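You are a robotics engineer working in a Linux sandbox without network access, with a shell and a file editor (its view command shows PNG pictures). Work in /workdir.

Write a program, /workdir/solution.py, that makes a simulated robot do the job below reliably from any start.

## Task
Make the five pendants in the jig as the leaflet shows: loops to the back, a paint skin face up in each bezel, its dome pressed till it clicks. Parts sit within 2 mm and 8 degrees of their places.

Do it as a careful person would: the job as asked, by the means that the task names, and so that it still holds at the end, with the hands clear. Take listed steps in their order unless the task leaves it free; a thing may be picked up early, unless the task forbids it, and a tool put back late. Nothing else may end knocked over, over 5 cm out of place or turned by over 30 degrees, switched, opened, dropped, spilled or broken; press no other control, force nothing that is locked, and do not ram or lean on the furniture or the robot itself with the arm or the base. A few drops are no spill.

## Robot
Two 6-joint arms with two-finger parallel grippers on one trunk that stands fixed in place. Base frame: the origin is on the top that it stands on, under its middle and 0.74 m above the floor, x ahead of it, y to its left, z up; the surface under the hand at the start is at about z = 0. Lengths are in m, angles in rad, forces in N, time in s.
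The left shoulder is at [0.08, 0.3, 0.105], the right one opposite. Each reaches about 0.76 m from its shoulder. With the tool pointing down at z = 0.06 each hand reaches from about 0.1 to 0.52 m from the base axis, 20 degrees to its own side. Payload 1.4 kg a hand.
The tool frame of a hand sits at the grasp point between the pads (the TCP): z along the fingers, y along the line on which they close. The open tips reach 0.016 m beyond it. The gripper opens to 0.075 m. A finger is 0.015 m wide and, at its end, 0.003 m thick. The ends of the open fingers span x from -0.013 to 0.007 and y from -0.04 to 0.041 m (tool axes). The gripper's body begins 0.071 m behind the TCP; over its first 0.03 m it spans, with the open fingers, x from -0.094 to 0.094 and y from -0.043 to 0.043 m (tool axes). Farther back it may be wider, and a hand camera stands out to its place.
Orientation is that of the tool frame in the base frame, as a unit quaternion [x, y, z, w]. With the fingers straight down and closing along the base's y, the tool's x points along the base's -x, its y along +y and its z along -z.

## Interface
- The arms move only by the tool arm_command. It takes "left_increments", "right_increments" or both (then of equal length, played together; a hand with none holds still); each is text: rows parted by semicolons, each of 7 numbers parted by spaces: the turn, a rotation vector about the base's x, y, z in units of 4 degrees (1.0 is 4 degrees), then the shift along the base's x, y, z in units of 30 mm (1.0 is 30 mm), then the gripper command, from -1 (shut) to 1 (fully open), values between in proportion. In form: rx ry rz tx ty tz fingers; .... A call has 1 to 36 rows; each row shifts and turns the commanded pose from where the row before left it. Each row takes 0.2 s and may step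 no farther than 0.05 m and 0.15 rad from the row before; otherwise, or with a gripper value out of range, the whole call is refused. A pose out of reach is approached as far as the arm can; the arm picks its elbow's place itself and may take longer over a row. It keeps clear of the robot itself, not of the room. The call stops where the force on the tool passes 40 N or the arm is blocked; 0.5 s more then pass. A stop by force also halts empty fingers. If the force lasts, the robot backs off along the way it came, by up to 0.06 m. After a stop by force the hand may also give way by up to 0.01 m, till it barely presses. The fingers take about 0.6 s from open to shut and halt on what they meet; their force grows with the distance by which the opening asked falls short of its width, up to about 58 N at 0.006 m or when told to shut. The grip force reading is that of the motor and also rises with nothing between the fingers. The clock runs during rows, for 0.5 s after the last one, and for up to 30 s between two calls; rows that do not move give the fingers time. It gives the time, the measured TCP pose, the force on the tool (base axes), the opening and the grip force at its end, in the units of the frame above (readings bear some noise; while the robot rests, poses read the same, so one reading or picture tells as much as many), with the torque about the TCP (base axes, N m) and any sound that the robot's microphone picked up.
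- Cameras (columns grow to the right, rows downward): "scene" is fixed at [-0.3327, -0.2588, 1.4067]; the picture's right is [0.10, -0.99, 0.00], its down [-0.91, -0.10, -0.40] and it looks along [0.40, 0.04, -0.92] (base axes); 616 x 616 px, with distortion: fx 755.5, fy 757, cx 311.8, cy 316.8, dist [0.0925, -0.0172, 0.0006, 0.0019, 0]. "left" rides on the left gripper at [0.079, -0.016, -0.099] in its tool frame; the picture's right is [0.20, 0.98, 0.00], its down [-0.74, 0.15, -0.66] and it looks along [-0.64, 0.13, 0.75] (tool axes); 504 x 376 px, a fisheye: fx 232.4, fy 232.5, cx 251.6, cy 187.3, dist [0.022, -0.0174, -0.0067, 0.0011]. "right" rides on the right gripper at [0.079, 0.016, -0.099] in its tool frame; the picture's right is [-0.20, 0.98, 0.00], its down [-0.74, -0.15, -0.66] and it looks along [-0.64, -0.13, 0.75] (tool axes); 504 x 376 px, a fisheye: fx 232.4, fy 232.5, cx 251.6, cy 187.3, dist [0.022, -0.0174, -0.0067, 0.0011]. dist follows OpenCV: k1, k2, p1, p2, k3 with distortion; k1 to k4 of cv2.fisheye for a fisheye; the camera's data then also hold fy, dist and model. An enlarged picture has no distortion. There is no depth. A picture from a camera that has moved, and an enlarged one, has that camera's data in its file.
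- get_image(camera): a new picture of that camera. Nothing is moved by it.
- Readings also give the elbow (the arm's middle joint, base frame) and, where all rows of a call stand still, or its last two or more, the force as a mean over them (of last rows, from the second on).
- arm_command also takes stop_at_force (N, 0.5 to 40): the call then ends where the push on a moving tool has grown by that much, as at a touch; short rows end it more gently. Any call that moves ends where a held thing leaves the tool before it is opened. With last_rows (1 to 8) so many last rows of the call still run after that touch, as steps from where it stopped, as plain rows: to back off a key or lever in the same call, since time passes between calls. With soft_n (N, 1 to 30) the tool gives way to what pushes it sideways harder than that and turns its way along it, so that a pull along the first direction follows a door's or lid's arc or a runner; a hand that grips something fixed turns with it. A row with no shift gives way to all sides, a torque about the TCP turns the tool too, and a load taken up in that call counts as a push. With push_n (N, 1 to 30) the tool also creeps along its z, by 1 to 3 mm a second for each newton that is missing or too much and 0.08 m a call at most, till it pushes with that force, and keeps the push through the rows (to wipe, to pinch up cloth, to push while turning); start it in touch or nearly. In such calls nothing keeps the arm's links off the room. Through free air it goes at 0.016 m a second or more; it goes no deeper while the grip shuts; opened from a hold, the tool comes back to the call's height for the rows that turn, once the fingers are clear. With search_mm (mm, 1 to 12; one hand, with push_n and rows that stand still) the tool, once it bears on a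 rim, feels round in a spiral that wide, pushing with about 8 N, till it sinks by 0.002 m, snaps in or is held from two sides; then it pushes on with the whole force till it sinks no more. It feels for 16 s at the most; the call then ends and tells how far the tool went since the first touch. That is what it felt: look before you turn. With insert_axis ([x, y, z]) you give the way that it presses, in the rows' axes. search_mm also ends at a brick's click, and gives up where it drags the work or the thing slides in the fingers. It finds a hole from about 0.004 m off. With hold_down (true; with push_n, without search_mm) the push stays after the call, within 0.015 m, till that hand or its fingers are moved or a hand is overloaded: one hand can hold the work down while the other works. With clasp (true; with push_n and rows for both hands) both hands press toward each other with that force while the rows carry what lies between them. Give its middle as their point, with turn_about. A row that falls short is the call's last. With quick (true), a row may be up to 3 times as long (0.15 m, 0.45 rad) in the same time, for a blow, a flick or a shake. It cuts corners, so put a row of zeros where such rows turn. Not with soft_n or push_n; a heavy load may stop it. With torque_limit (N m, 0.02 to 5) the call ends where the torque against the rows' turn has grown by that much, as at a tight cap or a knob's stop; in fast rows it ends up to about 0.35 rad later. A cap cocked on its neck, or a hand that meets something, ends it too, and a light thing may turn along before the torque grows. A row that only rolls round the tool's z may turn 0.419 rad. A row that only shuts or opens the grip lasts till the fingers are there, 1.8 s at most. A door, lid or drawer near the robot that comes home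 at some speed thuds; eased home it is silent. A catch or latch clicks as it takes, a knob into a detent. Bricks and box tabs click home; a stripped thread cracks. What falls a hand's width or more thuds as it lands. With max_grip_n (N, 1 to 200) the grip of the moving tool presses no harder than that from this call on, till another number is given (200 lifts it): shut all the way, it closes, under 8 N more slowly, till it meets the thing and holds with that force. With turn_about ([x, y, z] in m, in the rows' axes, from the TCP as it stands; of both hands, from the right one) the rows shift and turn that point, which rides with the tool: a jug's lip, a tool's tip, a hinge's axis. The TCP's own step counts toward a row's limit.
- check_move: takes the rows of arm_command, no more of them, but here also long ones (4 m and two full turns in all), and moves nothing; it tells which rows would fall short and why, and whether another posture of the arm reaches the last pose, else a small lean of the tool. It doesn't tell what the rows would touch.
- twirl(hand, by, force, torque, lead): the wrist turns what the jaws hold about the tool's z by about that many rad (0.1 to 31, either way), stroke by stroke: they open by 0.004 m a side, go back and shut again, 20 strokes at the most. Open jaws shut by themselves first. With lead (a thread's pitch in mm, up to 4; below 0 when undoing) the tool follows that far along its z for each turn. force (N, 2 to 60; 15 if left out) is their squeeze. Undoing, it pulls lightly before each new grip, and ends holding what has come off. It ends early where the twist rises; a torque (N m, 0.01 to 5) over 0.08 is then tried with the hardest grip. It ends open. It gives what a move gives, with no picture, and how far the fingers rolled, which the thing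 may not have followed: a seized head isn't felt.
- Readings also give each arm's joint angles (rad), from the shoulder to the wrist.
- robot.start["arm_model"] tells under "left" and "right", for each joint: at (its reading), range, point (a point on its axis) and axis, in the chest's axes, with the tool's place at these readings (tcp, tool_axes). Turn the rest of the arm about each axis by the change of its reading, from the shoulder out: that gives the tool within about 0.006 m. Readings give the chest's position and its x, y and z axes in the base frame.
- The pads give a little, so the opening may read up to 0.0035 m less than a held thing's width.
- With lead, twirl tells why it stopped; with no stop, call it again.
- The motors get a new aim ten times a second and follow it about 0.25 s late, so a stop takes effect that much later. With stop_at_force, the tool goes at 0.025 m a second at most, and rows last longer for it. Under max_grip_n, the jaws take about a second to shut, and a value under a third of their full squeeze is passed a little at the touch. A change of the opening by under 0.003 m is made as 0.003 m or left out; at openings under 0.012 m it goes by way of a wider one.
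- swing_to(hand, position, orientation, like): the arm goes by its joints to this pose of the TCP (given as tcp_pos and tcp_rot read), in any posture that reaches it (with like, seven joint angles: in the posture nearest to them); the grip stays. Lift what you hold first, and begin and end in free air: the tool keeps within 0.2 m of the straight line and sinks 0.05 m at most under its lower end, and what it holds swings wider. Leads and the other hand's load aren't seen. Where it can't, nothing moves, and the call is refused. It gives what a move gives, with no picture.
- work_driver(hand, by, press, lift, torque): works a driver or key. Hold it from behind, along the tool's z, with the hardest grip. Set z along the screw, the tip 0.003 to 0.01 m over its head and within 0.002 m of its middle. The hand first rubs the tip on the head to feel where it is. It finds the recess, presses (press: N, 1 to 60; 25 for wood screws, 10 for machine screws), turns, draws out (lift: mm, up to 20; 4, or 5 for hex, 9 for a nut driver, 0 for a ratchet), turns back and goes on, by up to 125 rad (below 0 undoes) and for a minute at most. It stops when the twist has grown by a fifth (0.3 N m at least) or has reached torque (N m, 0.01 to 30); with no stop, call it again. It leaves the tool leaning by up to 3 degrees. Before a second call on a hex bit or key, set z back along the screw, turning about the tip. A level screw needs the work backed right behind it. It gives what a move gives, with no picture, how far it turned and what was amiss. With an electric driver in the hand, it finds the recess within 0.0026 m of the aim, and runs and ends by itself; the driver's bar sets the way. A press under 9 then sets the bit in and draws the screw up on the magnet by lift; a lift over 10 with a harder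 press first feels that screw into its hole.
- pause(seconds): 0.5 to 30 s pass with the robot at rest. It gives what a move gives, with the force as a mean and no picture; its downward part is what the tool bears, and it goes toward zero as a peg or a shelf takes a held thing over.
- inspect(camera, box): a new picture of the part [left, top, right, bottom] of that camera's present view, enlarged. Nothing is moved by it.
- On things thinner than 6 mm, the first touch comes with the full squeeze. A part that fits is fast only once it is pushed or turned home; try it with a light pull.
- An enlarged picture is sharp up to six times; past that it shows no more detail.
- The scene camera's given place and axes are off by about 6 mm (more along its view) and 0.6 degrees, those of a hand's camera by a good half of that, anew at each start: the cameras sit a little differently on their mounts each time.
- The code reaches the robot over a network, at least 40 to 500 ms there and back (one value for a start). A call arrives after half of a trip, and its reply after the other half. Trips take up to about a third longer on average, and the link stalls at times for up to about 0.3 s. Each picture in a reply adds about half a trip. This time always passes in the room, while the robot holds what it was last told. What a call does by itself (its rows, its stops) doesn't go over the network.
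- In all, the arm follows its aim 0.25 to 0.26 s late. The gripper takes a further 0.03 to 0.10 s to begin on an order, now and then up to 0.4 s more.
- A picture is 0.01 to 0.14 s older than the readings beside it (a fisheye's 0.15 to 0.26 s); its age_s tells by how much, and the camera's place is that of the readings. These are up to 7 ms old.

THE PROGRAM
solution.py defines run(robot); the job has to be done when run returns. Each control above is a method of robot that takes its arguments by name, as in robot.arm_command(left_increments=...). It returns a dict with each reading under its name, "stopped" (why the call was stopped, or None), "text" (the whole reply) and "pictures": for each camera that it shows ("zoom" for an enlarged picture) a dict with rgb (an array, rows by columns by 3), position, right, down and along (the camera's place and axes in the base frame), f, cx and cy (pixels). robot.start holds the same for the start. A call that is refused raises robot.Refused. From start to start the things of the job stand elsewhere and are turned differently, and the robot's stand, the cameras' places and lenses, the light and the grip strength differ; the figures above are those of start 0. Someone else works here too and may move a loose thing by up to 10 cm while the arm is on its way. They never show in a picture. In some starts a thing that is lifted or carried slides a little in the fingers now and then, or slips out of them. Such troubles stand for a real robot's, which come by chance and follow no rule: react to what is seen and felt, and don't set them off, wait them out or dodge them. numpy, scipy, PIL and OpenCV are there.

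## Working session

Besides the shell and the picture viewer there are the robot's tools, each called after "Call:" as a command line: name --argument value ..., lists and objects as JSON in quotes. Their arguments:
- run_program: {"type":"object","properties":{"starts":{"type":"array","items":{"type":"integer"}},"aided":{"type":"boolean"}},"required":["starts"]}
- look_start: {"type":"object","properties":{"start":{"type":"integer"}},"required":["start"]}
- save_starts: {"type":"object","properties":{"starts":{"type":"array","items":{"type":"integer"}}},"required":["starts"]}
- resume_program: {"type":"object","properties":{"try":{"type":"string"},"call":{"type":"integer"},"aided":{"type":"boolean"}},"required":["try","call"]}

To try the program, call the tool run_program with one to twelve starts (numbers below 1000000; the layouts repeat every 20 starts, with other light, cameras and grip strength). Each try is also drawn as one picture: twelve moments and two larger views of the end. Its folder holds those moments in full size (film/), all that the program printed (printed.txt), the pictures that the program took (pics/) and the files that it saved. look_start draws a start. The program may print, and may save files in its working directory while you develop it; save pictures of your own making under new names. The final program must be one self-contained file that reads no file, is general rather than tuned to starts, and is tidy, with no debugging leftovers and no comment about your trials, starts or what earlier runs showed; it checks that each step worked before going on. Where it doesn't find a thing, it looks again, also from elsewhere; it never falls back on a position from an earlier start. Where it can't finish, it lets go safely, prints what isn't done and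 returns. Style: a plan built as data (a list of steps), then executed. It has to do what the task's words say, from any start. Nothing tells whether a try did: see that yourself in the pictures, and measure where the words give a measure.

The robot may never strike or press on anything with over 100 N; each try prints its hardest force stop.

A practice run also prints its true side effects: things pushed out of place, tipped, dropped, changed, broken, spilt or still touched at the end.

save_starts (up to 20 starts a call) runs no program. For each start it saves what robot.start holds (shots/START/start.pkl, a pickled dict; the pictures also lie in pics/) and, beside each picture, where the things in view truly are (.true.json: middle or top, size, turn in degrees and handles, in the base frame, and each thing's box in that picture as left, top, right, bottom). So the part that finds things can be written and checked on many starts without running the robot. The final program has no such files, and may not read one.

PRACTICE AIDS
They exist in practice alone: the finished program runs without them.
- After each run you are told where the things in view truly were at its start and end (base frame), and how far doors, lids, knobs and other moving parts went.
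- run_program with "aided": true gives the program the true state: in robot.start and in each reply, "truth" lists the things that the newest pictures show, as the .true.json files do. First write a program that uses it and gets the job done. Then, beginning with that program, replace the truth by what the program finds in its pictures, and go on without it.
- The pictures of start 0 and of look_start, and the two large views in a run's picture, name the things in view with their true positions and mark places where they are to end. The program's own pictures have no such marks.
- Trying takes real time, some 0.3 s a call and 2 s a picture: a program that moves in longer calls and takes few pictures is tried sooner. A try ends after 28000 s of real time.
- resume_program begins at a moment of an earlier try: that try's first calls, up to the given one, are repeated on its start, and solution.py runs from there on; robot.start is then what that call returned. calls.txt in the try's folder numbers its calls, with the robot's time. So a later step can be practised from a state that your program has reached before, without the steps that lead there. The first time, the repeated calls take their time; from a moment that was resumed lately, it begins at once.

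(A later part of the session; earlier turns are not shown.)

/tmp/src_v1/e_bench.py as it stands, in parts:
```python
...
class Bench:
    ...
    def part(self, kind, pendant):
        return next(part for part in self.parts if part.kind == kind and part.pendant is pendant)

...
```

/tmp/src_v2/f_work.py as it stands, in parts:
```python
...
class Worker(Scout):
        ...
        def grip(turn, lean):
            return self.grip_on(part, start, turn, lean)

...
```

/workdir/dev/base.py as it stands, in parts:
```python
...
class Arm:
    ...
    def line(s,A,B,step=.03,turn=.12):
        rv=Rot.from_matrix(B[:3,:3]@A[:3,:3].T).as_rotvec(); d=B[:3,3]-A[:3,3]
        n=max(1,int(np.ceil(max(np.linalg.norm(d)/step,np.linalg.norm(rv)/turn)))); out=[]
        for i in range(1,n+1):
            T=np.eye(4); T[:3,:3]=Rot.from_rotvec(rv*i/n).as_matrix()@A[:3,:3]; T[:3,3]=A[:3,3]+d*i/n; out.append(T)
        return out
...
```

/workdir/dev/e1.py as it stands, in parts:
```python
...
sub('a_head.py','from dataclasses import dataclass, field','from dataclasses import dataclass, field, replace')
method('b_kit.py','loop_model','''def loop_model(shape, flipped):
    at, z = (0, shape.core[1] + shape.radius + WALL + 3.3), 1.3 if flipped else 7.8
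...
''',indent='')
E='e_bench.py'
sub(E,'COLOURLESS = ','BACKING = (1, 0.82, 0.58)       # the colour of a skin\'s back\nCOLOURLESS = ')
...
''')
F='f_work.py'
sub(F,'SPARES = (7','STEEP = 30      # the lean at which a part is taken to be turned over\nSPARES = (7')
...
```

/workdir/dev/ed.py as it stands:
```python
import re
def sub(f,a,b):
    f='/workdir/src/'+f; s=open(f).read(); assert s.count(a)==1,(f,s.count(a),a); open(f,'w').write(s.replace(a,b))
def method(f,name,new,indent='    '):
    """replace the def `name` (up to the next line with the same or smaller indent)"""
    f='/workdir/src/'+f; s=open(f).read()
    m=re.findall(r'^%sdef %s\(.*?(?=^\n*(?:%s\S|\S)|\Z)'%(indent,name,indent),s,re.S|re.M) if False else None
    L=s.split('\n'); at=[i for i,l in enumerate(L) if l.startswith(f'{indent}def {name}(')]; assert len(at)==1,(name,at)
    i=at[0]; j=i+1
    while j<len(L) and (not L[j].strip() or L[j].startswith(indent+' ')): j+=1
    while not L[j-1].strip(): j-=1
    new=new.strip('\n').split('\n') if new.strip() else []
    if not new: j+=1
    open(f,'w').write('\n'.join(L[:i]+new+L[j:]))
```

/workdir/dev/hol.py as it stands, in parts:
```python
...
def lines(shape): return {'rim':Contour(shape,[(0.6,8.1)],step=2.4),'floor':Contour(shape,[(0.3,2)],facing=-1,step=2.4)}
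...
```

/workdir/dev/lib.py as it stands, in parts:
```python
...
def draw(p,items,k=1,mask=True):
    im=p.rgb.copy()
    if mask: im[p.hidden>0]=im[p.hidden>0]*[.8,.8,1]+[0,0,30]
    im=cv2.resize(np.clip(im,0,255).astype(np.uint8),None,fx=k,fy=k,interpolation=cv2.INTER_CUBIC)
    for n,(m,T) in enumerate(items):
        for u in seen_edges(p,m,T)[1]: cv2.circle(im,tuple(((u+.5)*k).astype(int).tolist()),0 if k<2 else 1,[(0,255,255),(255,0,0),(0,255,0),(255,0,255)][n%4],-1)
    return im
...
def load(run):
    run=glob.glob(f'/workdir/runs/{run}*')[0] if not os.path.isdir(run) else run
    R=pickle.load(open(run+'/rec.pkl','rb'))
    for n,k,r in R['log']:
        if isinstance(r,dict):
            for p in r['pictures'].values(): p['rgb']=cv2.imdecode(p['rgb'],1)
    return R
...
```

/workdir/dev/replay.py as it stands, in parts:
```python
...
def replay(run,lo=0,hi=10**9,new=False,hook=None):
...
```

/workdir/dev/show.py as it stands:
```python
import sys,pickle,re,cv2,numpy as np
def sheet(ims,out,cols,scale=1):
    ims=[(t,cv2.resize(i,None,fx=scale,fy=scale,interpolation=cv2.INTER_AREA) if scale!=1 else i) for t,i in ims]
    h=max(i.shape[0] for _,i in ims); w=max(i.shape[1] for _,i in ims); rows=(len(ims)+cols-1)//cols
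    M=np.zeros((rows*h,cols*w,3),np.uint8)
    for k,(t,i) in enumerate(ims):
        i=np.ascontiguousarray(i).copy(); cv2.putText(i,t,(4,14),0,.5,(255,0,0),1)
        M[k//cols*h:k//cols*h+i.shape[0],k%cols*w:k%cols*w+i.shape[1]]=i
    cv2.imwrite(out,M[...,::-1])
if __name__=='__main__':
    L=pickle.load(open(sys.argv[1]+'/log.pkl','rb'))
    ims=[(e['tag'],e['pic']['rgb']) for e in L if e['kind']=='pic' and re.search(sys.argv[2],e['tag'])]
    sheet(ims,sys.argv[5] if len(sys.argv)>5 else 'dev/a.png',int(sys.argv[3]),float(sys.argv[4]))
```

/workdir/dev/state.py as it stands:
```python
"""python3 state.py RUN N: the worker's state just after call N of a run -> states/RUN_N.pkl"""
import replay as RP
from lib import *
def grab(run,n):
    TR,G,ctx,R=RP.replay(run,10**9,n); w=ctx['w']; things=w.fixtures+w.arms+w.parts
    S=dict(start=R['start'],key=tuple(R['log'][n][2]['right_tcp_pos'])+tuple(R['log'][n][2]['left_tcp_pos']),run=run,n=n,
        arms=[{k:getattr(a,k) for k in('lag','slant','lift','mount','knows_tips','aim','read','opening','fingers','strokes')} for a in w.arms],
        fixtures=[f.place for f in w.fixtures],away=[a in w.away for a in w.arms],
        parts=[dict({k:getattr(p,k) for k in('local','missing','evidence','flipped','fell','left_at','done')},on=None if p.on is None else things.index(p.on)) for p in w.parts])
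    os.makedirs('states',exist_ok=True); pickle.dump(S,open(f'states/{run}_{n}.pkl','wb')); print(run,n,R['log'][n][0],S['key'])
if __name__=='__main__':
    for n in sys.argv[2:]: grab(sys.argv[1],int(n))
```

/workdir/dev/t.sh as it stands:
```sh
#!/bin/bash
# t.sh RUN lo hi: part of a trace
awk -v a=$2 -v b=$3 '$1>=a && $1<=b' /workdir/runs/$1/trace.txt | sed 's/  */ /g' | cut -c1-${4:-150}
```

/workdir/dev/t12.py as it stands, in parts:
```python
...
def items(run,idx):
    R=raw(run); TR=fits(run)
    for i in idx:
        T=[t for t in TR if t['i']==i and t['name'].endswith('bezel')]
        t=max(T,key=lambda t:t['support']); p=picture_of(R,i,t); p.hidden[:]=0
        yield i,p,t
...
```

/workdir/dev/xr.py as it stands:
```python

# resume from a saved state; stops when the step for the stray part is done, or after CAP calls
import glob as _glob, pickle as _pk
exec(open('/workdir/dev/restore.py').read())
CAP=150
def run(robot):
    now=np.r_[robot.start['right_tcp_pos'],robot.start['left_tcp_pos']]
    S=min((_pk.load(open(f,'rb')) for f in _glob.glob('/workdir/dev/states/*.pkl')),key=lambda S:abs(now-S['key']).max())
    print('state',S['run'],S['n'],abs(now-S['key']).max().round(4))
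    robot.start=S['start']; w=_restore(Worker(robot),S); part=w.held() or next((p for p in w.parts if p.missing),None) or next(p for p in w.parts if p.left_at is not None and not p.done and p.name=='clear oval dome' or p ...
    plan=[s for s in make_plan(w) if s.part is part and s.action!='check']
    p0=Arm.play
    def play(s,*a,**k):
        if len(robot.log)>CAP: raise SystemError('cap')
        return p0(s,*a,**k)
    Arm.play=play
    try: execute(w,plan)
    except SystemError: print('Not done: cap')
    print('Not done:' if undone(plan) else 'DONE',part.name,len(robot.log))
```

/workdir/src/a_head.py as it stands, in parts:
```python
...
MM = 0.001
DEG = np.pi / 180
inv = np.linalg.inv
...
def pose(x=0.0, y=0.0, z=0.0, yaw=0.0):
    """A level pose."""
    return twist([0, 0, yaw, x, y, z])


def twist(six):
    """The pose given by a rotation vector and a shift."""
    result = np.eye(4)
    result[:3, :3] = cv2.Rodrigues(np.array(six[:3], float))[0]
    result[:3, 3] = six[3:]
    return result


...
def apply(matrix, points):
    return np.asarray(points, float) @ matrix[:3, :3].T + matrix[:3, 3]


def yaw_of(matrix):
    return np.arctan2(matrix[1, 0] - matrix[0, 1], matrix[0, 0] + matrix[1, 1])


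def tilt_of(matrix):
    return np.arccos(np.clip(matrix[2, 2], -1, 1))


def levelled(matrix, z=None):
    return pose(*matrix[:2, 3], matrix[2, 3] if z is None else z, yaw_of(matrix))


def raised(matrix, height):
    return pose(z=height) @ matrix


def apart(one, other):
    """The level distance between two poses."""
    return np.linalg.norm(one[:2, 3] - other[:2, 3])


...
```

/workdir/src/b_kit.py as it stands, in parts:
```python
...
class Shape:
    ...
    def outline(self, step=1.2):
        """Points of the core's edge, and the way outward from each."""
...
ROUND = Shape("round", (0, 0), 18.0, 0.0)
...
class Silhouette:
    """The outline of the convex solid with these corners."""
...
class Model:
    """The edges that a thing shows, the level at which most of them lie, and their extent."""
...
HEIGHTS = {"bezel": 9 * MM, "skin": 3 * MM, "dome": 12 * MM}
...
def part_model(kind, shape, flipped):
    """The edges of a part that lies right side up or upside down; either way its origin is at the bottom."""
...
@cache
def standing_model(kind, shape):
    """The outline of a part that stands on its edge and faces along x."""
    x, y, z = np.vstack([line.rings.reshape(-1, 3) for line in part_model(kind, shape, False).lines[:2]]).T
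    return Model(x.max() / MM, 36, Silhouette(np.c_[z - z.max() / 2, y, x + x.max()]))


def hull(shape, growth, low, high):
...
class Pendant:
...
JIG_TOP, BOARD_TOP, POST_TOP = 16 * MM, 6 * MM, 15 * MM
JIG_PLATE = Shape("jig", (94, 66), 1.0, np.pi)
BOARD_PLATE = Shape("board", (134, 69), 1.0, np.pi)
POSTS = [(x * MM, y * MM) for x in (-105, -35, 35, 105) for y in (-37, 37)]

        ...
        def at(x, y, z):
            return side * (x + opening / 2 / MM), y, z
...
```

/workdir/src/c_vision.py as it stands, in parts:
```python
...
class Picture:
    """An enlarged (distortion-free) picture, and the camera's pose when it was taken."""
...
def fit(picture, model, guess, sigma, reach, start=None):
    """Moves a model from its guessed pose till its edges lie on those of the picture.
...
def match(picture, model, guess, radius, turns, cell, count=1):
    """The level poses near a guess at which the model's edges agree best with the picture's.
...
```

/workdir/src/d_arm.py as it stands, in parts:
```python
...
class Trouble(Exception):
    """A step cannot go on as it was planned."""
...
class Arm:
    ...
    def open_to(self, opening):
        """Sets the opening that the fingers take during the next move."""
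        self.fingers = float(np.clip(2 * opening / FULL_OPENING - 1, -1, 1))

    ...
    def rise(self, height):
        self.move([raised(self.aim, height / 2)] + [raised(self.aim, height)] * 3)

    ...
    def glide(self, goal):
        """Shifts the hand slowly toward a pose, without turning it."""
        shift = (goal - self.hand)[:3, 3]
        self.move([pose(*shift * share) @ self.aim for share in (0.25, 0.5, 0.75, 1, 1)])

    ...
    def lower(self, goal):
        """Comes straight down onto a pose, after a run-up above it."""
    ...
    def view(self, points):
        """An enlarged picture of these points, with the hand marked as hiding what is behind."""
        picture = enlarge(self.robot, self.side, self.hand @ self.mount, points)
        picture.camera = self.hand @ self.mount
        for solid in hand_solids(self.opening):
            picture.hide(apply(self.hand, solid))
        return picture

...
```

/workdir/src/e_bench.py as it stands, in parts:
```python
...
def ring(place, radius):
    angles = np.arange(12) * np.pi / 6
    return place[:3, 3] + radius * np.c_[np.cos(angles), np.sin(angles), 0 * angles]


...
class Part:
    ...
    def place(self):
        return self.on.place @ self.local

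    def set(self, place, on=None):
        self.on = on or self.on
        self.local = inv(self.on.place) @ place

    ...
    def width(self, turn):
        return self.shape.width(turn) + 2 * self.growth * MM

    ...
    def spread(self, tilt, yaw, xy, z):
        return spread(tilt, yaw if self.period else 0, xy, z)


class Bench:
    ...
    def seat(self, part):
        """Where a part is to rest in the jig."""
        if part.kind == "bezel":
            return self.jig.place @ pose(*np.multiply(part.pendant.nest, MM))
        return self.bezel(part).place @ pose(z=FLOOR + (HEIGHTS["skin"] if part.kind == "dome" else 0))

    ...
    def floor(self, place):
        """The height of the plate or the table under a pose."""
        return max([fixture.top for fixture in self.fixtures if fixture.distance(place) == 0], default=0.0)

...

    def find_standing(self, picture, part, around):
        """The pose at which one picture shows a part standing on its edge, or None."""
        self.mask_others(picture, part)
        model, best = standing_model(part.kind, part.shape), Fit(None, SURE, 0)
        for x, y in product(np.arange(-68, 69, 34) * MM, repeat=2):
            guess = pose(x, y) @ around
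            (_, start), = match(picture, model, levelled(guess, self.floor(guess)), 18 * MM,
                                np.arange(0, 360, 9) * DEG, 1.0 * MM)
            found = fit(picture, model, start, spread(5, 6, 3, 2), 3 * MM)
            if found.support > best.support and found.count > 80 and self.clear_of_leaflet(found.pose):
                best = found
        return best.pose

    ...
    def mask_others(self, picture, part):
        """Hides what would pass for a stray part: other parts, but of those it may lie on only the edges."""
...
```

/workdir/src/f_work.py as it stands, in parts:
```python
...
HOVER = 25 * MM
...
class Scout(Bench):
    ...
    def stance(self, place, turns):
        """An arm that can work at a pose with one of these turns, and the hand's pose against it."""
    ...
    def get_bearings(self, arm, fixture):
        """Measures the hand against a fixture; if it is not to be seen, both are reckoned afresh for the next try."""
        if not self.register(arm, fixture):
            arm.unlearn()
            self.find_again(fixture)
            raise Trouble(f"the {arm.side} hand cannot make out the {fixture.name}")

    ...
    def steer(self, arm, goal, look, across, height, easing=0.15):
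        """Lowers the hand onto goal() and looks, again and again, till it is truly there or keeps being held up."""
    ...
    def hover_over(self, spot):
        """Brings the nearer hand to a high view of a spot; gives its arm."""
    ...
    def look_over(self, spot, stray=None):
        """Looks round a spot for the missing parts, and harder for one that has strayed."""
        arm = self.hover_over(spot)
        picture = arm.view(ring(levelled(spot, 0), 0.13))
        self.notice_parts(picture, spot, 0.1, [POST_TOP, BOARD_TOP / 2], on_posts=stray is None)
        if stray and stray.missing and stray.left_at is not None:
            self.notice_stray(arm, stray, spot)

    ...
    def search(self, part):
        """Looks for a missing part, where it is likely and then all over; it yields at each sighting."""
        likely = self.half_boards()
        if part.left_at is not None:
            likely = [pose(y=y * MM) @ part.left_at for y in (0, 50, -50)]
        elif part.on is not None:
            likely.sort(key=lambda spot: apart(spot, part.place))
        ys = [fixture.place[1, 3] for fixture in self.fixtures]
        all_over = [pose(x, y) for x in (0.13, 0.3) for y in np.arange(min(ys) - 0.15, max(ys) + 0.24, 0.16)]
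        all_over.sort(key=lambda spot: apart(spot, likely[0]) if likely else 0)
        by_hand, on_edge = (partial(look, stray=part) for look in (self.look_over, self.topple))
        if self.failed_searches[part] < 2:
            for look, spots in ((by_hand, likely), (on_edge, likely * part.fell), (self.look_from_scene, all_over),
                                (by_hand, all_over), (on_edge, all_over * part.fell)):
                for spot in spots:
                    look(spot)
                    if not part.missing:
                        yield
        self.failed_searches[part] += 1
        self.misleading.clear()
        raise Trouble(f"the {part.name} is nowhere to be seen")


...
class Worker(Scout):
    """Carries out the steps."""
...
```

View /workdir/dev/a.png

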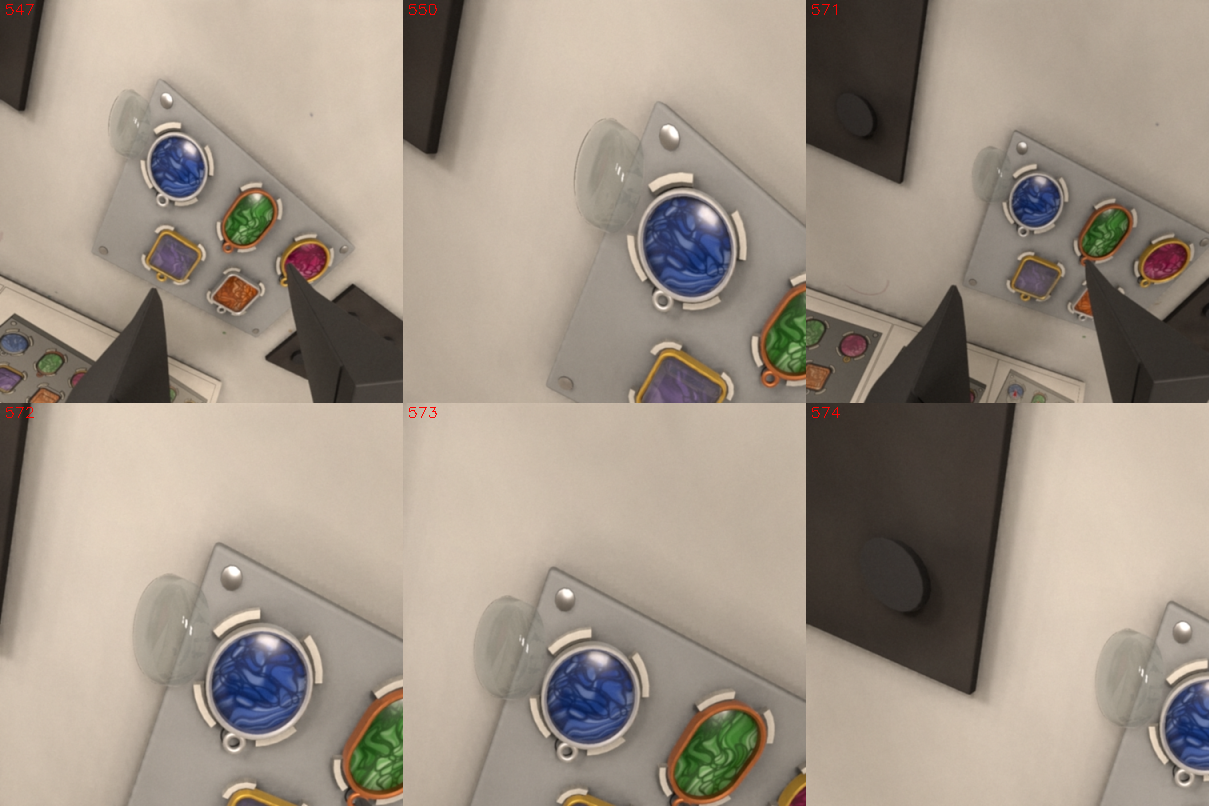

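```bash
cd /workdir/dev; export OMP_NUM_THREADS=1; cat > l1.py <<'E'
import replay as RP
from lib import *
out=[]
def hook(G,rob):
    B=G['Bench']; s=B.notice_parts
    def np_(self,picture,around,*a,**k):
        if rob.i>544:
            import copy
            p=copy.deepcopy(picture); part=[q for q in self.parts if q.missing][0]; self.mask_others(p,part)
            out.append(dict(i=rob.i-1,rgb=p.rgb.astype(np.uint8),f=p.f,centre=p.centre,camera=p.camera,hidden=p.hidden,around=around,jig=self.jig.place.copy()))
        return s(self,picture,around,*a,**k)
    B.notice_parts=np_
RP.replay('055_start177',10**9,573,hook=hook)
pickle.dump(out,open('lean177.pkl','wb')); print([o['i'] for o in out])
E
time python3 l1.py; python3 state.py 055_start177 543
```

```text
END log ended
[547, 559, 571]
END log ended
055_start177 543 arm_command (0.2373, -0.1279, 0.0836, 0.283, 0.2999, 0.1373)
real	1m18.263s
user	1m18.197s
sys	0m1.128s
```

```bash
cd /workdir/dev; export OMP_NUM_THREADS=1; cat > l2.py <<'E'
from lib import *
@cache
def propped_model(kind, shape, tilt):
    points = np.vstack([line.rings.reshape(-1, 3) for line in part_model(kind, shape, False).lines[:2]])
    points = apply(twist([0, tilt * DEG, 0, 0, 0, 0]), points - [0, 0, HEIGHTS[kind] / 2])
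    return Model(-points[:, 2].min() / MM, 36, Silhouette(points - [0, 0, points[:, 2].min()]))
def pic(s):
    p=Picture(dict(rgb=s['rgb'],f=s['f'],cx=s['centre'][0],cy=s['centre'][1],right=s['camera'][:3,0],down=s['camera'][:3,1],along=s['camera'][:3,2],position=s['camera'][:3,3])); p.hidden=s['hidden']; return p
if __name__=='__main__':
  ims=[]
  for s in pickle.load(open('lean177.pkl','rb')):
    p=pic(s); items=[]
    for tilt in (90,35,55,145,125):
        m=propped_model('dome',ROUND,tilt); res=[]; t=time.time()
        for x,y in product(np.arange(-68,69,34)*MM,repeat=2):
            g=levelled(pose(x,y)@s['around'],0)
            (_,st),=match(p,m,g,18*MM,np.arange(0,360,9)*DEG,1*MM)
            f=fit(p,m,st,spread(8,6,3,2),3*MM); res.append(f)
        res.sort(key=lambda f:-f.support)
        b=res[0]; other=[f for f in res if apart(f.pose,b.pose)>.02][0]
        print(s['i'],tilt,'%.2f/%d'%b[1:],(inv(s['jig'])@b.pose)[:3,3].round(4),round(yaw_of(inv(s['jig'])@b.pose)/DEG),'tilt',round(tilt_of(b.pose)/DEG),'next %.2f/%d'%other[1:],'%.0fs'%(time.time()-t))
        if tilt in(35,145): items.append((m,b.pose))
    ims.append((str(s['i']),draw(p,items,2)[:700,:700]))
  sheet(ims,'a.png',3,.6)
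E
python3 l2.py
```

```text
547 90 0.80/49 [-0.0192  0.026  -0.016 ] -5 tilt 10 next 0.75/67 2s
547 35 0.83/30 [ 0.0213  0.0271 -0.0152] -167 tilt 11 next 0.75/72 2s
547 55 0.85/34 [ 0.0173  0.0232 -0.0158] -165 tilt 3 next 0.81/79 2s
547 145 0.93/28 [ 0.0232  0.0268 -0.0158] 16 tilt 16 next 0.77/65 2s
547 125 0.95/22 [ 0.0199  0.0222 -0.0168] 15 tilt 6 next 0.78/99 2s
559 90 0.77/90 [-0.0667 -0.0203 -0.0154] -170 tilt 5 next 0.75/36 2s
559 35 0.82/17 [-0.0678 -0.0365 -0.0132] -79 tilt 11 next 0.80/74 2s
559 55 0.78/77 [-0.0894 -0.0512 -0.0137] -173 tilt 6 next 0.74/73 2s
559 145 0.84/80 [-0.0289  0.0202 -0.0168] -137 tilt 11 next 0.72/78 2s
559 125 0.73/59 [-0.061  -0.0223 -0.0157] 31 tilt 2 next 0.71/77 2s
571 90 0.78/102 [ 0.0757 -0.062  -0.0135] 88 tilt 4 next 0.69/42 2s
571 35 0.81/108 [ 0.0993 -0.0355 -0.0162] -1 tilt 13 next 0.75/28 2s
571 55 0.80/109 [ 0.1045 -0.038  -0.0184] -7 tilt 8 next 0.70/23 2s
571 145 0.70/23 [ 0.0375  0.0246 -0.0151] 170 tilt 8 next 0.67/76 2s
571 125 0.79/109 [ 0.1013 -0.0376 -0.0189] 172 tilt 9 next 0.75/32 2s
```

View /workdir/dev/a.png

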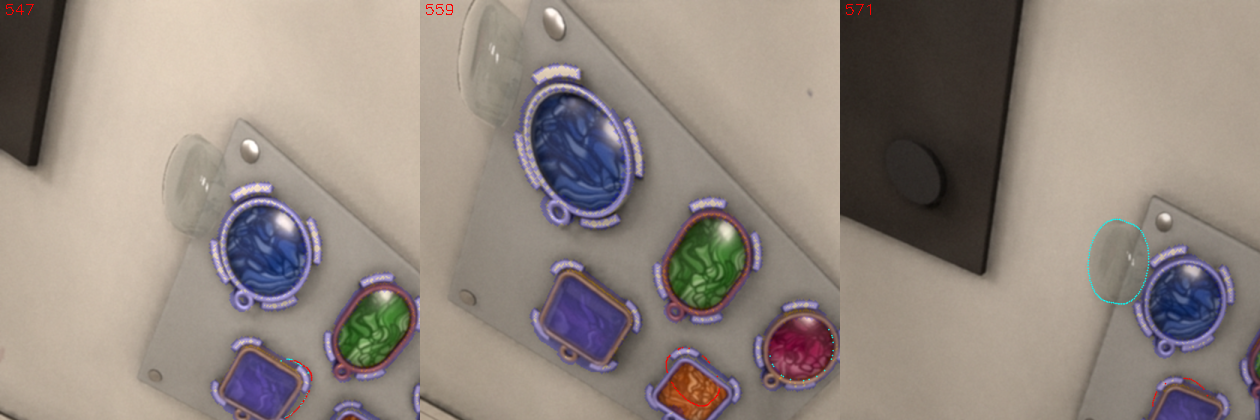

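```bash
cd /workdir/dev; export OMP_NUM_THREADS=1; cat > l3.py <<'E'
from lib import *
from l2 import pic
@cache
def leaning_model(kind, shape, flipped, tilt):
    """x away from the jig's edge"""
    points = np.vstack([line.rings.reshape(-1, 3) for line in part_model(kind, shape, flipped).lines[:2]])
    points = apply(twist([0, tilt * DEG, 0, 0, 0, 0]), points-[0,0,0])
    return Model(8, 36, Silhouette(points + [JIG_TOP/np.tan(tilt*DEG) + points[:, 2].min()/np.tan(tilt*DEG), 0, -points[:, 2].min()]))
def edge_poses(step=6):
    core,normals=JIG_PLATE.outline(step)
    return [pose(*(c+n)*MM,-JIG_TOP,np.arctan2(n[1],n[0])) for c,n in zip(core,normals) if abs(n).max()>.999]
if __name__=='__main__':
  ims=[]
  for s in pickle.load(open('lean177.pkl','rb')):
    p=pic(s); items=[]
    for fl in (False,True):
      for tilt in (30,42,56):
        m=leaning_model('dome',ROUND,fl,tilt); res=[]; t=time.time()
        for e in edge_poses():
            g=s['jig']@e
            if apart(g,s['around'])<.11:
                f=fit(p,m,g,spread(5,5,2,1),3*MM)
                if f.count>60: res.append(f)
        res.sort(key=lambda f:-f.support)
        b=res[0]; other=[f for f in res if apart(f.pose,b.pose)>.02][0]
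        print(s['i'],fl,tilt,'%.2f/%d'%b[1:],(inv(s['jig'])@b.pose)[:3,3].round(4),round(yaw_of(inv(s['jig'])@b.pose)/DEG),'tilt',round(tilt_of(b.pose)/DEG),'next %.2f/%d'%other[1:],'%.0fs'%(time.time()-t))
        if tilt==42: items.append((m,b.pose))
    ims.append((str(s['i']),draw(p,items,2)[:700,:700]))
  sheet(ims,'a.png',3,.6)
E
python3 l3.py
```

```text
547 False 30 0.53/66 [ 0.0122  0.0648 -0.0164] 90 tilt 7 next 0.41/75 1s
547 False 42 0.77/101 [ 0.0935 -0.0365 -0.0162] -4 tilt 3 next 0.58/66 1s
547 False 56 0.76/97 [ 0.0993 -0.0378 -0.0156] 4 tilt 13 next 0.66/73 1s
547 True 30 0.40/63 [ 0.008   0.0648 -0.0164] 85 tilt 10 next 0.24/86 1s
547 True 42 0.51/86 [ 0.0034  0.0656 -0.016 ] 88 tilt 5 next 0.42/76 1s
547 True 56 0.66/110 [ 0.0937 -0.0353 -0.0164] 0 tilt 3 next 0.54/63 0s
559 False 30 0.50/64 [-0.0425  0.0662 -0.0169] 93 tilt 11 next 0.41/110 0s
559 False 42 0.76/62 [-0.0524  0.0658 -0.0166] 90 tilt 10 next 0.52/103 0s
559 False 56 0.75/63 [-0.0497  0.0677 -0.0157] 89 tilt 1 next 0.58/98 0s
559 True 30 0.59/82 [-0.0949 -0.0086 -0.0162] -178 tilt 7 next 0.54/109 0s
559 True 42 0.55/67 [-0.0543  0.0644 -0.0166] 90 tilt 8 next 0.48/110 0s
559 True 56 0.57/65 [-0.0533  0.0676 -0.016 ] 89 tilt 4 next 0.47/104 0s
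571 False 30 0.42/83 [ 0.0768  0.066  -0.0161] 91 tilt 6 next 0.31/109 0s
571 False 42 0.81/108 [ 0.0926 -0.0358 -0.0162] -3 tilt 7 next 0.49/81 0s
571 False 56 0.80/109 [ 0.0991 -0.0377 -0.0165] -5 tilt 8 next 0.55/86 0s
571 True 30 0.32/109 [ 0.0606  0.0631 -0.0161] 86 tilt 8 next 0.29/63 0s
571 True 42 0.40/83 [ 0.077   0.067  -0.0159] 91 tilt 5 next 0.33/108 0s
571 True 56 0.80/109 [ 0.0943 -0.0374 -0.0162] -5 tilt 8 next 0.44/86 0s
```

View /workdir/dev/a.png

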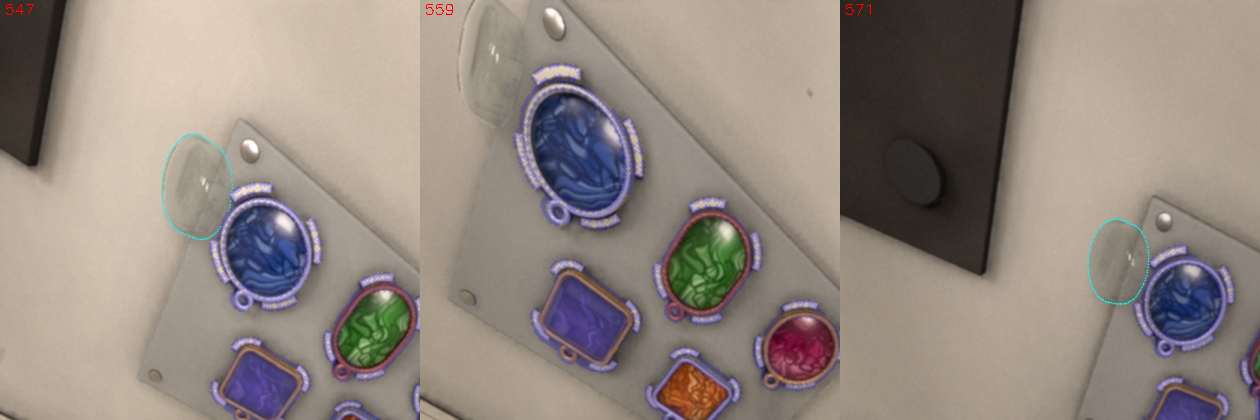

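```bash
cd /workdir; python3 - <<'E'
import json,glob
for s in (0,5,17):
    f=glob.glob(f'shots/{s}/pics/*scene*.true.json')[0]; d=json.load(open(f))
    L=d if isinstance(d,list) else d.get('things',d)
    for t in (L if isinstance(L,list) else [dict(name=k,**v) for k,v in L.items()]):
        if any(w in str(t.get('name')) for w in ('leaflet','jig','board','tray')): print(s,{k:v for k,v in t.items() if k!='box'})
E
cat src/a_head.py | sed -n 1,40p
```

```text
0 {'name': 'leaflet', 'centre': [0.506, -0.311, 0.133], 'size': [0.42, 0.193, 0.265], 'yaw': -98.0, 'tilt': 0, 'foot_top_z': [0.0, 0.265]}
5 {'name': 'dome board', 'centre': [0.258, -0.461, 0.008], 'size': [0.27, 0.14, 0.015], 'yaw': -112.0, 'tilt': 0, 'foot_top_z': [0.0, 0.015]}
17 {'name': 'leaflet', 'centre': [0.517, -0.176, 0.133], 'size': [0.42, 0.193, 0.265], 'yaw': -95.0, 'tilt': 0, 'foot_top_z': [0.0, 0.265]}
17 {'name': 'bezel board', 'centre': [0.292, 0.193, 0.008], 'size': [0.27, 0.14, 0.015], 'yaw': -89.0, 'tilt': 0, 'foot_top_z': [0.0, 0.015]}
17 {'name': 'dome board', 'centre': [0.191, -0.378, 0.008], 'size': [0.27, 0.14, 0.015], 'yaw': -91.0, 'tilt': 0, 'foot_top_z': [0.0, 0.015]}
"""Makes five paint skin pendants in the jig: bezels first, then skins, then domes.

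The scene camera finds the jig, the boards and the parts.  Everything finer is
measured by fitting the kit's outlines to enlarged pictures of the hand's camera.
Lengths are in metres and angles in radians; poses are 4 x 4 matrices.
"""
import re
from collections import Counter, deque, namedtuple
from dataclasses import dataclass, field, replace
from functools import cache, partial
from itertools import product

import cv2
import numpy as np
from scipy.ndimage import gaussian_filter1d
from scipy.spatial.transform import Rotation

MM = 0.001
DEG = np.pi / 180
inv = np.linalg.inv


# ------------------------------------------------------------------ poses

def pose(x=0.0, y=0.0, z=0.0, yaw=0.0):
    """A level pose."""
    return twist([0, 0, yaw, x, y, z])


def twist(six):
    """The pose given by a rotation vector and a shift."""
    result = np.eye(4)
    result[:3, :3] = cv2.Rodrigues(np.array(six[:3], float))[0]
    result[:3, 3] = six[3:]
    return result


def untwist(matrix):
    return np.r_[Rotation.from_matrix(matrix[:3, :3]).as_rotvec(), matrix[:3, 3]]
```

```bash
cd /workdir/dev; export OMP_NUM_THREADS=1; cat > e.py <<'E'
from ed import *
sub('b_kit.py','''@cache
def standing_model(kind, shape):
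    """The outline of a part that stands on its edge and faces along x."""
    x, y, z = np.vstack([line.rings.reshape(-1, 3) for line in part_model(kind, shape, False).lines[:2]]).T
    return Model(x.max() / MM, 36, Silhouette(np.c_[z - z.max() / 2, y, x + x.max()]))
''','''def corners_of(kind, shape, flipped=False):
    return np.vstack([line.rings.reshape(-1, 3) for line in part_model(kind, shape, flipped).lines[:2]])


@cache
def standing_model(kind, shape):
    """The outline of a part that stands on its edge and faces along x."""
    x, y, z = corners_of(kind, shape).T
    return Model(x.max() / MM, 36, Silhouette(np.c_[z - z.max() / 2, y, x + x.max()]))


@cache
def leaning_model(kind, shape, flipped, tilt):
    """The outline of a part that leans on the jig's side; the origin is at the foot of that, x away from it."""
    corners = apply(twist([0, tilt, 0, 0, 0, 0]), corners_of(kind, shape, flipped))
    low = corners[:, 2].min()
    return Model(JIG_TOP / MM, 36, Silhouette(corners + [(JIG_TOP + low) / np.tan(tilt), 0, -low]))
''')
sub('b_kit.py','''POSTS = [''','''JIG_SIDES = [pose(*(point + normal) * MM, -JIG_TOP, np.arctan2(*normal[::-1]))
             for point, normal in zip(*JIG_PLATE.outline(6)) if np.isclose(normal.prod(), 0) and normal[1] < 0.5]
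POSTS = [''')
sub('e_bench.py','''    def find_standing(self, picture, part, around):
        """The pose at which one picture shows a part standing on its edge, or None."""
        self.mask_others(picture, part)
''','''    def find_leaning(self, picture, part, around):
        """The one of JIG_SIDES at which one picture shows a part leaning, or None."""
        sides = [side for side in JIG_SIDES if apart(self.jig.place @ side, around) < 0.12]
        best, least = None, 0.72
        for side, flipped, tilt in product(sides, (False, True), (33, 44, 57)):
            model = leaning_model(part.kind, part.shape, flipped, tilt * DEG)
            found = fit(picture, model, self.jig.place @ side, spread(5, 5, 2, 1), 3 * MM)
            if found.support > least and found.count > 80:
                best, least = side, found.support
        return best

    def find_standing(self, picture, part, around):
        """The pose at which one picture shows a part standing on its edge, or None."""
''')
method('f_work.py','topple','''    def lay_flat(self, spot, stray):
        """Looks round a spot for a fallen part that leans on the jig or stands on its edge, and lays it flat."""
        picture = self.hover_over(spot).view(ring(levelled(spot, 0), 0.13))
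        self.mask_others(picture, stray)
        if (side := self.find_leaning(picture, stray, spot)) is not None:
            self.look_over(self.draw_off(side, stray), stray)
        elif (place := self.find_standing(picture, stray, spot)) is not None:
            self.look_over(self.topple(place, stray), stray)

    def draw_off(self, side, part):
        """Draws a leaning part away from the jig's side and lets it sink; gives about where it lies."""
        def goal(away, height):
            return self.jig.place @ side @ pose(away * MM, 0, height * MM) @ hand @ pose(y=-2.5 * MM)

        arm, hand = self.stance(self.jig.place @ side @ pose(11 * MM, 0, 8 * MM), (-90, 90))
        opening = part.width(np.pi / 2) + 22 * MM
        arm.open_to(opening)
        for height in (44, 8):
            self.steer(arm, partial(goal, 11, height), partial(self.register, arm, self.jig), 2.5 * MM, 2.5 * MM)
        arm.grip()
        arm.glide(goal(20, 13))
        arm.glide(goal(39, 13))
        arm.grip(opening)
        arm.rise(HOVER + 10 * MM)
        return goal(35, 0)

    def topple(self, place, part):
        """Pushes a standing part over to its freer side; gives about where it lies."""
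        obstacles, height = self.obstacles(part)[:, :2], self.floor(place) + 0.75 * part.width(0)
        start, end = sorted((pose(*apply(place, [side * 25 * MM, 0, 0])[:2], height, -np.pi / 2) for side in (-1, 1)),
                            key=lambda at: np.linalg.norm(obstacles - at[:2, 3], axis=1).min())
        arm, hand = self.stance(start, (0, 30, -30, 60, -60))
        arm.grip()
        arm.lower(raised(start @ hand, 12 * MM))
        arm.lower(start @ hand)
        arm.glide(end @ hand)
        arm.rise(HOVER)
        return end
''')
sub('f_work.py','(self.look_over, self.topple)','(self.look_over, self.lay_flat)')
E
python3 e.py; cd ..; grep -n "topple\|find_standing" dev/build.py dev/rec*.py dev/trace*.py 2>/dev/null; python3 dev/build.py dev/xr.py 2>&1 | tail -3 || true; sed -n 1,30p dev/build.py; python3 -c "
import sys; sys.path.insert(0,'dev')
from lib import *
print(len(JIG_SIDES), {round(yaw_of(s)/DEG) for s in JIG_SIDES})"
```

```text
dev/trace.py:21:        if who not in ('sightings','<genexpr>','notice_fixture','measure','seek','find_standing'): say('   fit',mname(m),'%.2f/%d'%(f.support,f.count),six(inv(guess)@f.pose),who)
dev/trace.py:59:    for n in ('approach','pick','put','is_seated','look_over','look_from_scene','topple','slide','tuck','set_aside','turn_over','visit','press'):
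2176 lines
import sys,glob
src=''.join(open(f).read() for f in sorted(glob.glob('/workdir/src/*.py')))
if sys.argv[1:]==['final']: out=src
else:
    for f in sys.argv[1:]: src+='\n'+open(f).read()
    out=src+'\n_SOURCE=%r\n'%src+open('/workdir/dev/trace.py').read()+open('/workdir/dev/rec.py').read()
compile(out,'solution','exec'); open('/workdir/solution.py','w').write(out); print(len(src.splitlines()),'lines')
75 {0, 180, -90}
```

```bash
cd /workdir/dev; export OMP_NUM_THREADS=1; cat > e.py <<'E'
from ed import *
sub('f_work.py','''        arm.glide(goal(20, 13))
''','')
E
python3 e.py; sed -i "s/'seek','find_standing')/'seek','find_standing','find_leaning')/; s/'topple','slide'/'lay_flat','slide'/" trace.py; sed -n 55,66p trace.py; sed -i 's/^CAP=150/CAP=190/' xr.py; cd ..; python3 dev/build.py dev/xr.py
```

```text
    c0=W.choose
    def choose(s,part):
        c=c0(s,part); say('choose',part.name+'^'*part.flipped,'None' if c is None else '%s turn %.0f lean %d spare %.1f tips %.1f cost %.1f spin %.0f %s'%(c.arm.side,c.grip.turn*57.3,c.grip.lean,c.grip.spare*1000,c.grip.hand[2,3]*1000,c.grip.cost,c.spin*57.3,'seat' if c.post is None else 'POST')); return c
    W.choose=choose
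    for n in ('approach','pick','put','is_seated','look_over','look_from_scene','lay_flat','slide','tuck','set_aside','turn_over','visit','press'):
        def mk(n,f):
            def g(s,*a,**k):
                ctx['w']=s; say('==',n,*[getattr(x,'name',getattr(x,'side','')) if getattr(x,'ndim',0)<2 else (x[:2,3]*1000).round() for x in a]); r=f(s,*a,**k)
                if n=='is_seated': say('   ->',r,six(inv(s.seat(a[1]))@a[1].place))
                return r
            return g
        if hasattr(W,n): setattr(W,n,mk(n,getattr(W,n)))
2175 lines
```

Call:
resume_program --try "055_start177" --call 544

```text
start 177: the program ran to its end; ended at 1216 s after 84 calls; force stops 0; side effects: none; picture: runs/056_start177/film.png
truly, at the start (base frame, m): round bezel middle [0.26, 0.088, 0.02], turned -81.0 degrees; round paint skin middle [0.231, -0.274, 0.016], turned -101.0 degrees; oval bezel middle [0.259, 0.297, 0.02], turned -95.0 degrees; oval paint skin middle [0.329, 0.228, 0.016], turned -94.0 degrees; round bezel middle [0.335, 0.089, 0.02], turned -85.0 degrees; round paint skin middle [0.329, 0.298, 0.016], turned -89.0 degrees; square bezel middle [0.26, 0.158, 0.02], turned -82.0 degrees; square paint skin middle [0.229, -0.344, 0.016], turned -86.0 degrees; square bezel middle [0.259, 0.227, 0.02], turned -101.0 degrees; square paint skin middle [0.33, 0.158, 0.016], turned -79.0 degrees; oval glass dome middle [0.228, -0.414, 0.021], turned -95.0 degrees; round glass dome middle [0.152, -0.482, 0.021], turned -91.0 degrees; square glass dome middle [0.157, -0.272, 0.021], turned -87.0 degrees; square glass dome middle [0.154, -0.412, 0.021], turned -83.0 degrees; leaflet middle [0.517, -0.176, 0.133], turned -95.0 degrees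; bezel board middle [0.292, 0.193, 0.008], turned -89.0 degrees
truly, at the end (base frame, m): round bezel middle [0.234, -0.016, 0.021], turned -90.0 degrees; round paint skin middle [0.231, -0.016, 0.019], turned -105.0 degrees; oval bezel middle [0.235, -0.08, 0.021], turned -90.0 degrees; oval paint skin middle [0.231, -0.08, 0.019], turned -89.0 degrees; round bezel middle [0.235, -0.143, 0.021], turned -89.0 degrees; round paint skin middle [0.231, -0.144, 0.019], turned -45.0 degrees; square bezel middle [0.297, -0.046, 0.021], turned -91.0 degrees; square paint skin middle [0.293, -0.046, 0.019], turned -90.0 degrees; square bezel middle [0.297, -0.114, 0.021], turned -91.0 degrees; square paint skin middle [0.292, -0.114, 0.019], turned 180.0 degrees; round glass dome middle [0.23, -0.016, 0.027], turned -3.0 degrees; oval glass dome middle [0.228, -0.414, 0.021], turned -95.0 degrees; round glass dome middle [0.152, -0.482, 0.021], turned -91.0 degrees; square glass dome middle [0.292, -0.114, 0.027], turned 1.0 degrees; square glass dome middle [0.154, -0.412, 0.021], turned -83.0 degrees; bezel board middle [0.292, 0.193, 0.008], turned -89.0 degrees
state 055_start177 543 0.0002
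DONE clear round dome 84
```

```bash
cd /workdir/dev; ./t.sh 056_start177 0 90 150 | grep -v "notice_stray\|within" | head -70
```

```text
0 == look_over [ 235. -129.]
2 fit JIG_AND_PLATE 0.87/715 x2 [ 1.4 0.2 -2.9 | 4.31 3.53 1.39] register
12 == look_over [235. -79.]
14 fit JIG_AND_PLATE 0.84/764 x1 [ -0.0 -0.1 -0.2 | 0.78 1.94 0.24] register
24 == look_over [ 235. -179.]
26 fit JIG_AND_PLATE 0.84/666 x1 [ 0.1 -0.0 -0.3 | -2.12 -2.53 -0.97] register
36 == lay_flat [ 235. -129.]
38 fit JIG_AND_PLATE 0.86/709 x1 [ -0.0 0.1 0.3 | 0.92 1.00 0.30] register
42 lower r [ 229.7 -202.8 44. ] [ 0.1 0.4 -0.1 | -0.10 -1.66 3.27] lag [-5 6 7 -7 5 -6]
43 fit JIG_AND_PLATE 0.83/370 x1 [ 0.5 -0.7 -0.2 | 3.91 1.34 -0.02] register
44 lower r [ 230.3 -206.2 8. ] [ 0.2 0.1 0.1 | 0.30 0.84 0.36] lag [-4 6 9 -8 7 -5]
45 fit JIG_AND_PLATE 0.73/184 x44 [ -0.0 0.0 0.3 | 0.09 -0.73 0.28] register
46 play {'max_grip_n': 15} w 35.0 F [0.4, 0.3, 0.3] z 7.0 
48 play {'max_grip_n': 15} w 58.0 F [1.3, 1.0, 0.0] z 10.4 
49 == look_over [ 230. -230.] clear round dome
51 fit BOARD 1.00/86 x2 [ 0.2 0.5 2.8 | 15.53 -1.82 0.61] register
52 noticed clear round dome [ 227. -216. 0.] -90 0.82 notice_parts
53 choose clear round dome right turn 300 lean 0 spare 7.0 tips 4.0 cost 0.0 spin 60 seat
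53 == approach clear round dome 
55 lower r [ 226.9 -216.4 46. ] [ 0.1 0.2 -0.2 | -0.25 0.42 0.38] lag [-3 9 8 -7 6 -6]
56 fit JIG_AND_PLATE 0.85/400 x2 [ -2.0 1.0 -3.0 | -7.94 3.59 -7.34] register
57 locate ro-dome True 0.99/92 x2 [ -0.1 1.0 0.0 | 8.48 6.56 0.26] sight tilt 1 z 0.3
58 == pick clear round dome 
59 lower r [ 231.6 -215.4 16.6] [ -0.1 -0.3 0.2 | 0.59 0.25 -0.30] lag [-2 6 10 -8 6 -4]
60 locate ro-dome True 0.91/92 x1 [ 0.3 -0.5 -0.0 | -0.48 -1.19 -0.31] sight tilt 1 z -0.0
61 lower r [ 230.4 -214.9 4. ] [ -0.0 0.2 0.0 | 0.28 0.54 -0.03] lag [ 0 9 8 -7 7 -2]
62 locate ro-dome True 0.95/92 x1 [ -0.2 0.2 0.0 | 0.53 -0.04 -0.18] sight tilt 1 z -0.2
63 play {'max_grip_n': 15} w 35.0 F [0.8, 1.0, 0.4] z 2.5 
65 locate ro-dome True 0.99/72 x1 [ 0.4 -2.2 -0.0 | -0.33 -0.45 -0.75] pick tilt 2 z 24.0
65 == put clear round dome 
67 lower r [233.5 -24. 48.2] [ -0.1 0.1 0.1 | -0.82 -0.57 -0.01] lag [-2 7 10 -7 9 -1]
69 fit JIG_AND_PLATE 0.89/503 x2 [ 0.1 0.6 0.2 | 5.11 5.05 2.76] register
70 lower r [238.3 -29.5 34.2] [ 0.3 0.1 0.0 | -0.12 0.58 0.61] lag [-2 8 10 -6 8 -1]
71 fit JIG 0.99/86 [ 0.3 -0.3 -0.0 | -0.47 -0.23 -0.20] view_nest
71 fit ro-bezel 0.85/214 [ -0.1 0.0 0.1 | -0.01 0.04 -0.05] look_at_nest
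72 lower r [238.1 -28.9 28.7] [ -0.2 0.0 -0.2 | 0.34 0.04 0.40] lag [ 0 8 10 -8 10 -1]
73 fit JIG 0.97/73 [ 0.0 -0.1 -0.1 | 0.18 0.07 0.57] view_nest
73 fit ro-bezel 0.86/199 [ -0.2 0.0 -0.1 | 0.01 -0.04 -0.08] look_at_nest
74 play {'max_grip_n': 15} w 47.0 F [-0.3, 1.0, 1.0] z 27.1 
75 == is_seated right clear round dome 
76 fit JIG 1.00/58 [ 0.0 0.1 0.1 | 0.05 -0.34 -0.35] view_nest
76 fit ro-bezel 0.87/225 [ -0.2 -0.0 0.1 | 0.17 -0.47 -0.07] look_at_nest
76 -> True [ 0.0 -0.0 -0.0 | 0.00 0.00 0.00]
77 play {'max_grip_n': 15} w 0.0 F [0.2, 1.2, 0.6] z 42.4 
78 lower r [236.3 -29.6 51.9] [ 0.1 -0.0 -0.1 | -0.16 0.07 -1.08] lag [-1 8 8 -5 9 -2]
79 fit JIG 0.99/90 [ 0.3 0.0 -0.0 | 0.11 1.38 -0.19] view_nest
79 fit ro-bezel 0.85/156 [ -0.0 -0.0 0.0 | 0.00 0.04 -0.05] look_at_nest
80 lower r [237.6 -29.7 39.9] [ -0.0 0.1 -0.1 | -0.02 -0.26 1.75] lag [-1 9 10 -8 9 -3]
81 fit JIG 0.98/84 [ -0.2 0.0 -0.1 | 0.17 -0.46 -0.09] view_nest
81 fit ro-bezel 0.84/145 [ -0.1 -0.0 -0.0 | -0.00 0.01 -0.07] look_at_nest
82 play {'stop_at_force': 28} w 0.0 F [-0.4, 0.4, 0.7] z 34.7 stopped in row 16 (right hand): the force on the tool changed by as mu heard: snap
83 PRINT DONE clear round dome 84
```

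```bash
cd /workdir/dev; cat x8.py; cat x11.py | head -40; cp -r ../src ../keep/056
```

```text
_put=Worker.put
def _bad_put(s,part,attempt):
    s.dropped=getattr(s,'dropped',set()); robot=s.robot
    rng=np.random.default_rng(int(abs(robot.start['left_tcp_pos'][0]*1e4+robot.start['right_tcp_pos'][1]*1e7))+s.parts.index(part))
    if part not in s.dropped and rng.random()<DROP:
        s.dropped.add(part); arm=part.on
        goal=(s.seat(part) if s.carry.post is None else s.carry.fixture.place@s.carry.post)@pose(yaw=s.carry.spin)@inv(part.local)
        route=arm.route(arm.corrected(goal,-1)); route=[arm.within_limits(p) for p in route+route[-1:]*2]; k=int(rng.integers(min(3,len(route)-3),len(route)-2)); route=route[:k+3]
        key,text=list(arm.rows(route).items())[0]; rows=text.split('; '); g=2*(arm.opening+4*MM)/FULL_OPENING-1
        rows=[r if i<k else ' '.join(r.split()[:6]+['%.4f'%g]) for i,r in enumerate(rows)]
        reply=robot.arm_command(**{key:'; '.join(rows)}); arm.note(reply); arm.aim=arm.read if reply['stopped'] else route[-1]; arm.grip()
        raise Trouble('DROPPED at %d/%d'%(k,len(route)))
    _put(s,part,attempt)
Worker.put=_bad_put
DROP=0.35

_seat=Worker.seat_part
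def _flip_first(s,part,attempt):
    s.spoilt=getattr(s,'spoilt',set())
    pick=int(abs(s.robot.start['left_tcp_pos'][0]*1e4))
    if part not in s.spoilt and not part.missing and (s.parts.index(part)+pick)%EVERY==0:
        s.spoilt.add(part); s.reach.clear()
        part.flipped=True; s.carry=s.onward(part,part.place); part.flipped=False; s.carry or print('no way',part.name)
        if s.carry and s.approach(part,1) and s.suits(part,9):
            s.pick(part,0); s.turn_over(part); print('FLIPPED',part.name)
    _seat(s,part,attempt)
ACTIONS['seat']=_flip_first
_let=Worker.set_aside
def _snap_aside(s,part,*a):
    arm=part.on; arm.view(ring(arm.hand,45*MM)); _let(s,part,*a); arm.view(ring(raised(arm.hand,-30*MM),45*MM))
Worker.set_aside=_snap_aside
EVERY=2
```

```bash
cd /workdir/dev; cat > x16.py <<'E'

_put=Worker.put
def _edge_put(s,part,attempt):
    s.dropped=getattr(s,'dropped',set()); robot=s.robot
    if len(robot.log)>1300: raise SystemError('cap')
    rng=np.random.default_rng(int(abs(robot.start['left_tcp_pos'][0]*1e4+robot.start['right_tcp_pos'][1]*1e7))+s.parts.index(part))
    if part not in s.dropped and rng.random()<0.3 and s.carry.post is None:
        s.dropped.add(part); arm=part.on
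        side=min(JIG_SIDES,key=lambda e:apart(s.jig.place@e,part.place)+rng.random()*.05); off=rng.uniform(2,11)*MM
        spot=s.jig.place@side@pose(off,0,rng.uniform(30,45)*MM); goal=s.seat(part)@pose(yaw=s.carry.spin); goal[:3,3]=spot[:3,3]
        arm.lower(goal@inv(part.local)); s.get_bearings(arm,s.jig); arm.lower(goal@inv(part.local))
        arm.grip(arm.opening+6*MM); arm.rise(20*MM); arm.grip(); arm.view(ring(levelled(spot,0),45*MM))
        raise Trouble('DROPPED %.0f mm off'%(off/MM))
    _put(s,part,attempt)
Worker.put=_edge_put
_ho=Worker.hover_over
def _cap_ho(s,spot):
    if len(s.robot.log)>1300: raise SystemError('cap')
    return _ho(s,spot)
Worker.hover_over=_cap_ho
E
cd ..; python3 dev/build.py dev/x16.py
```

```text
2176 lines
```

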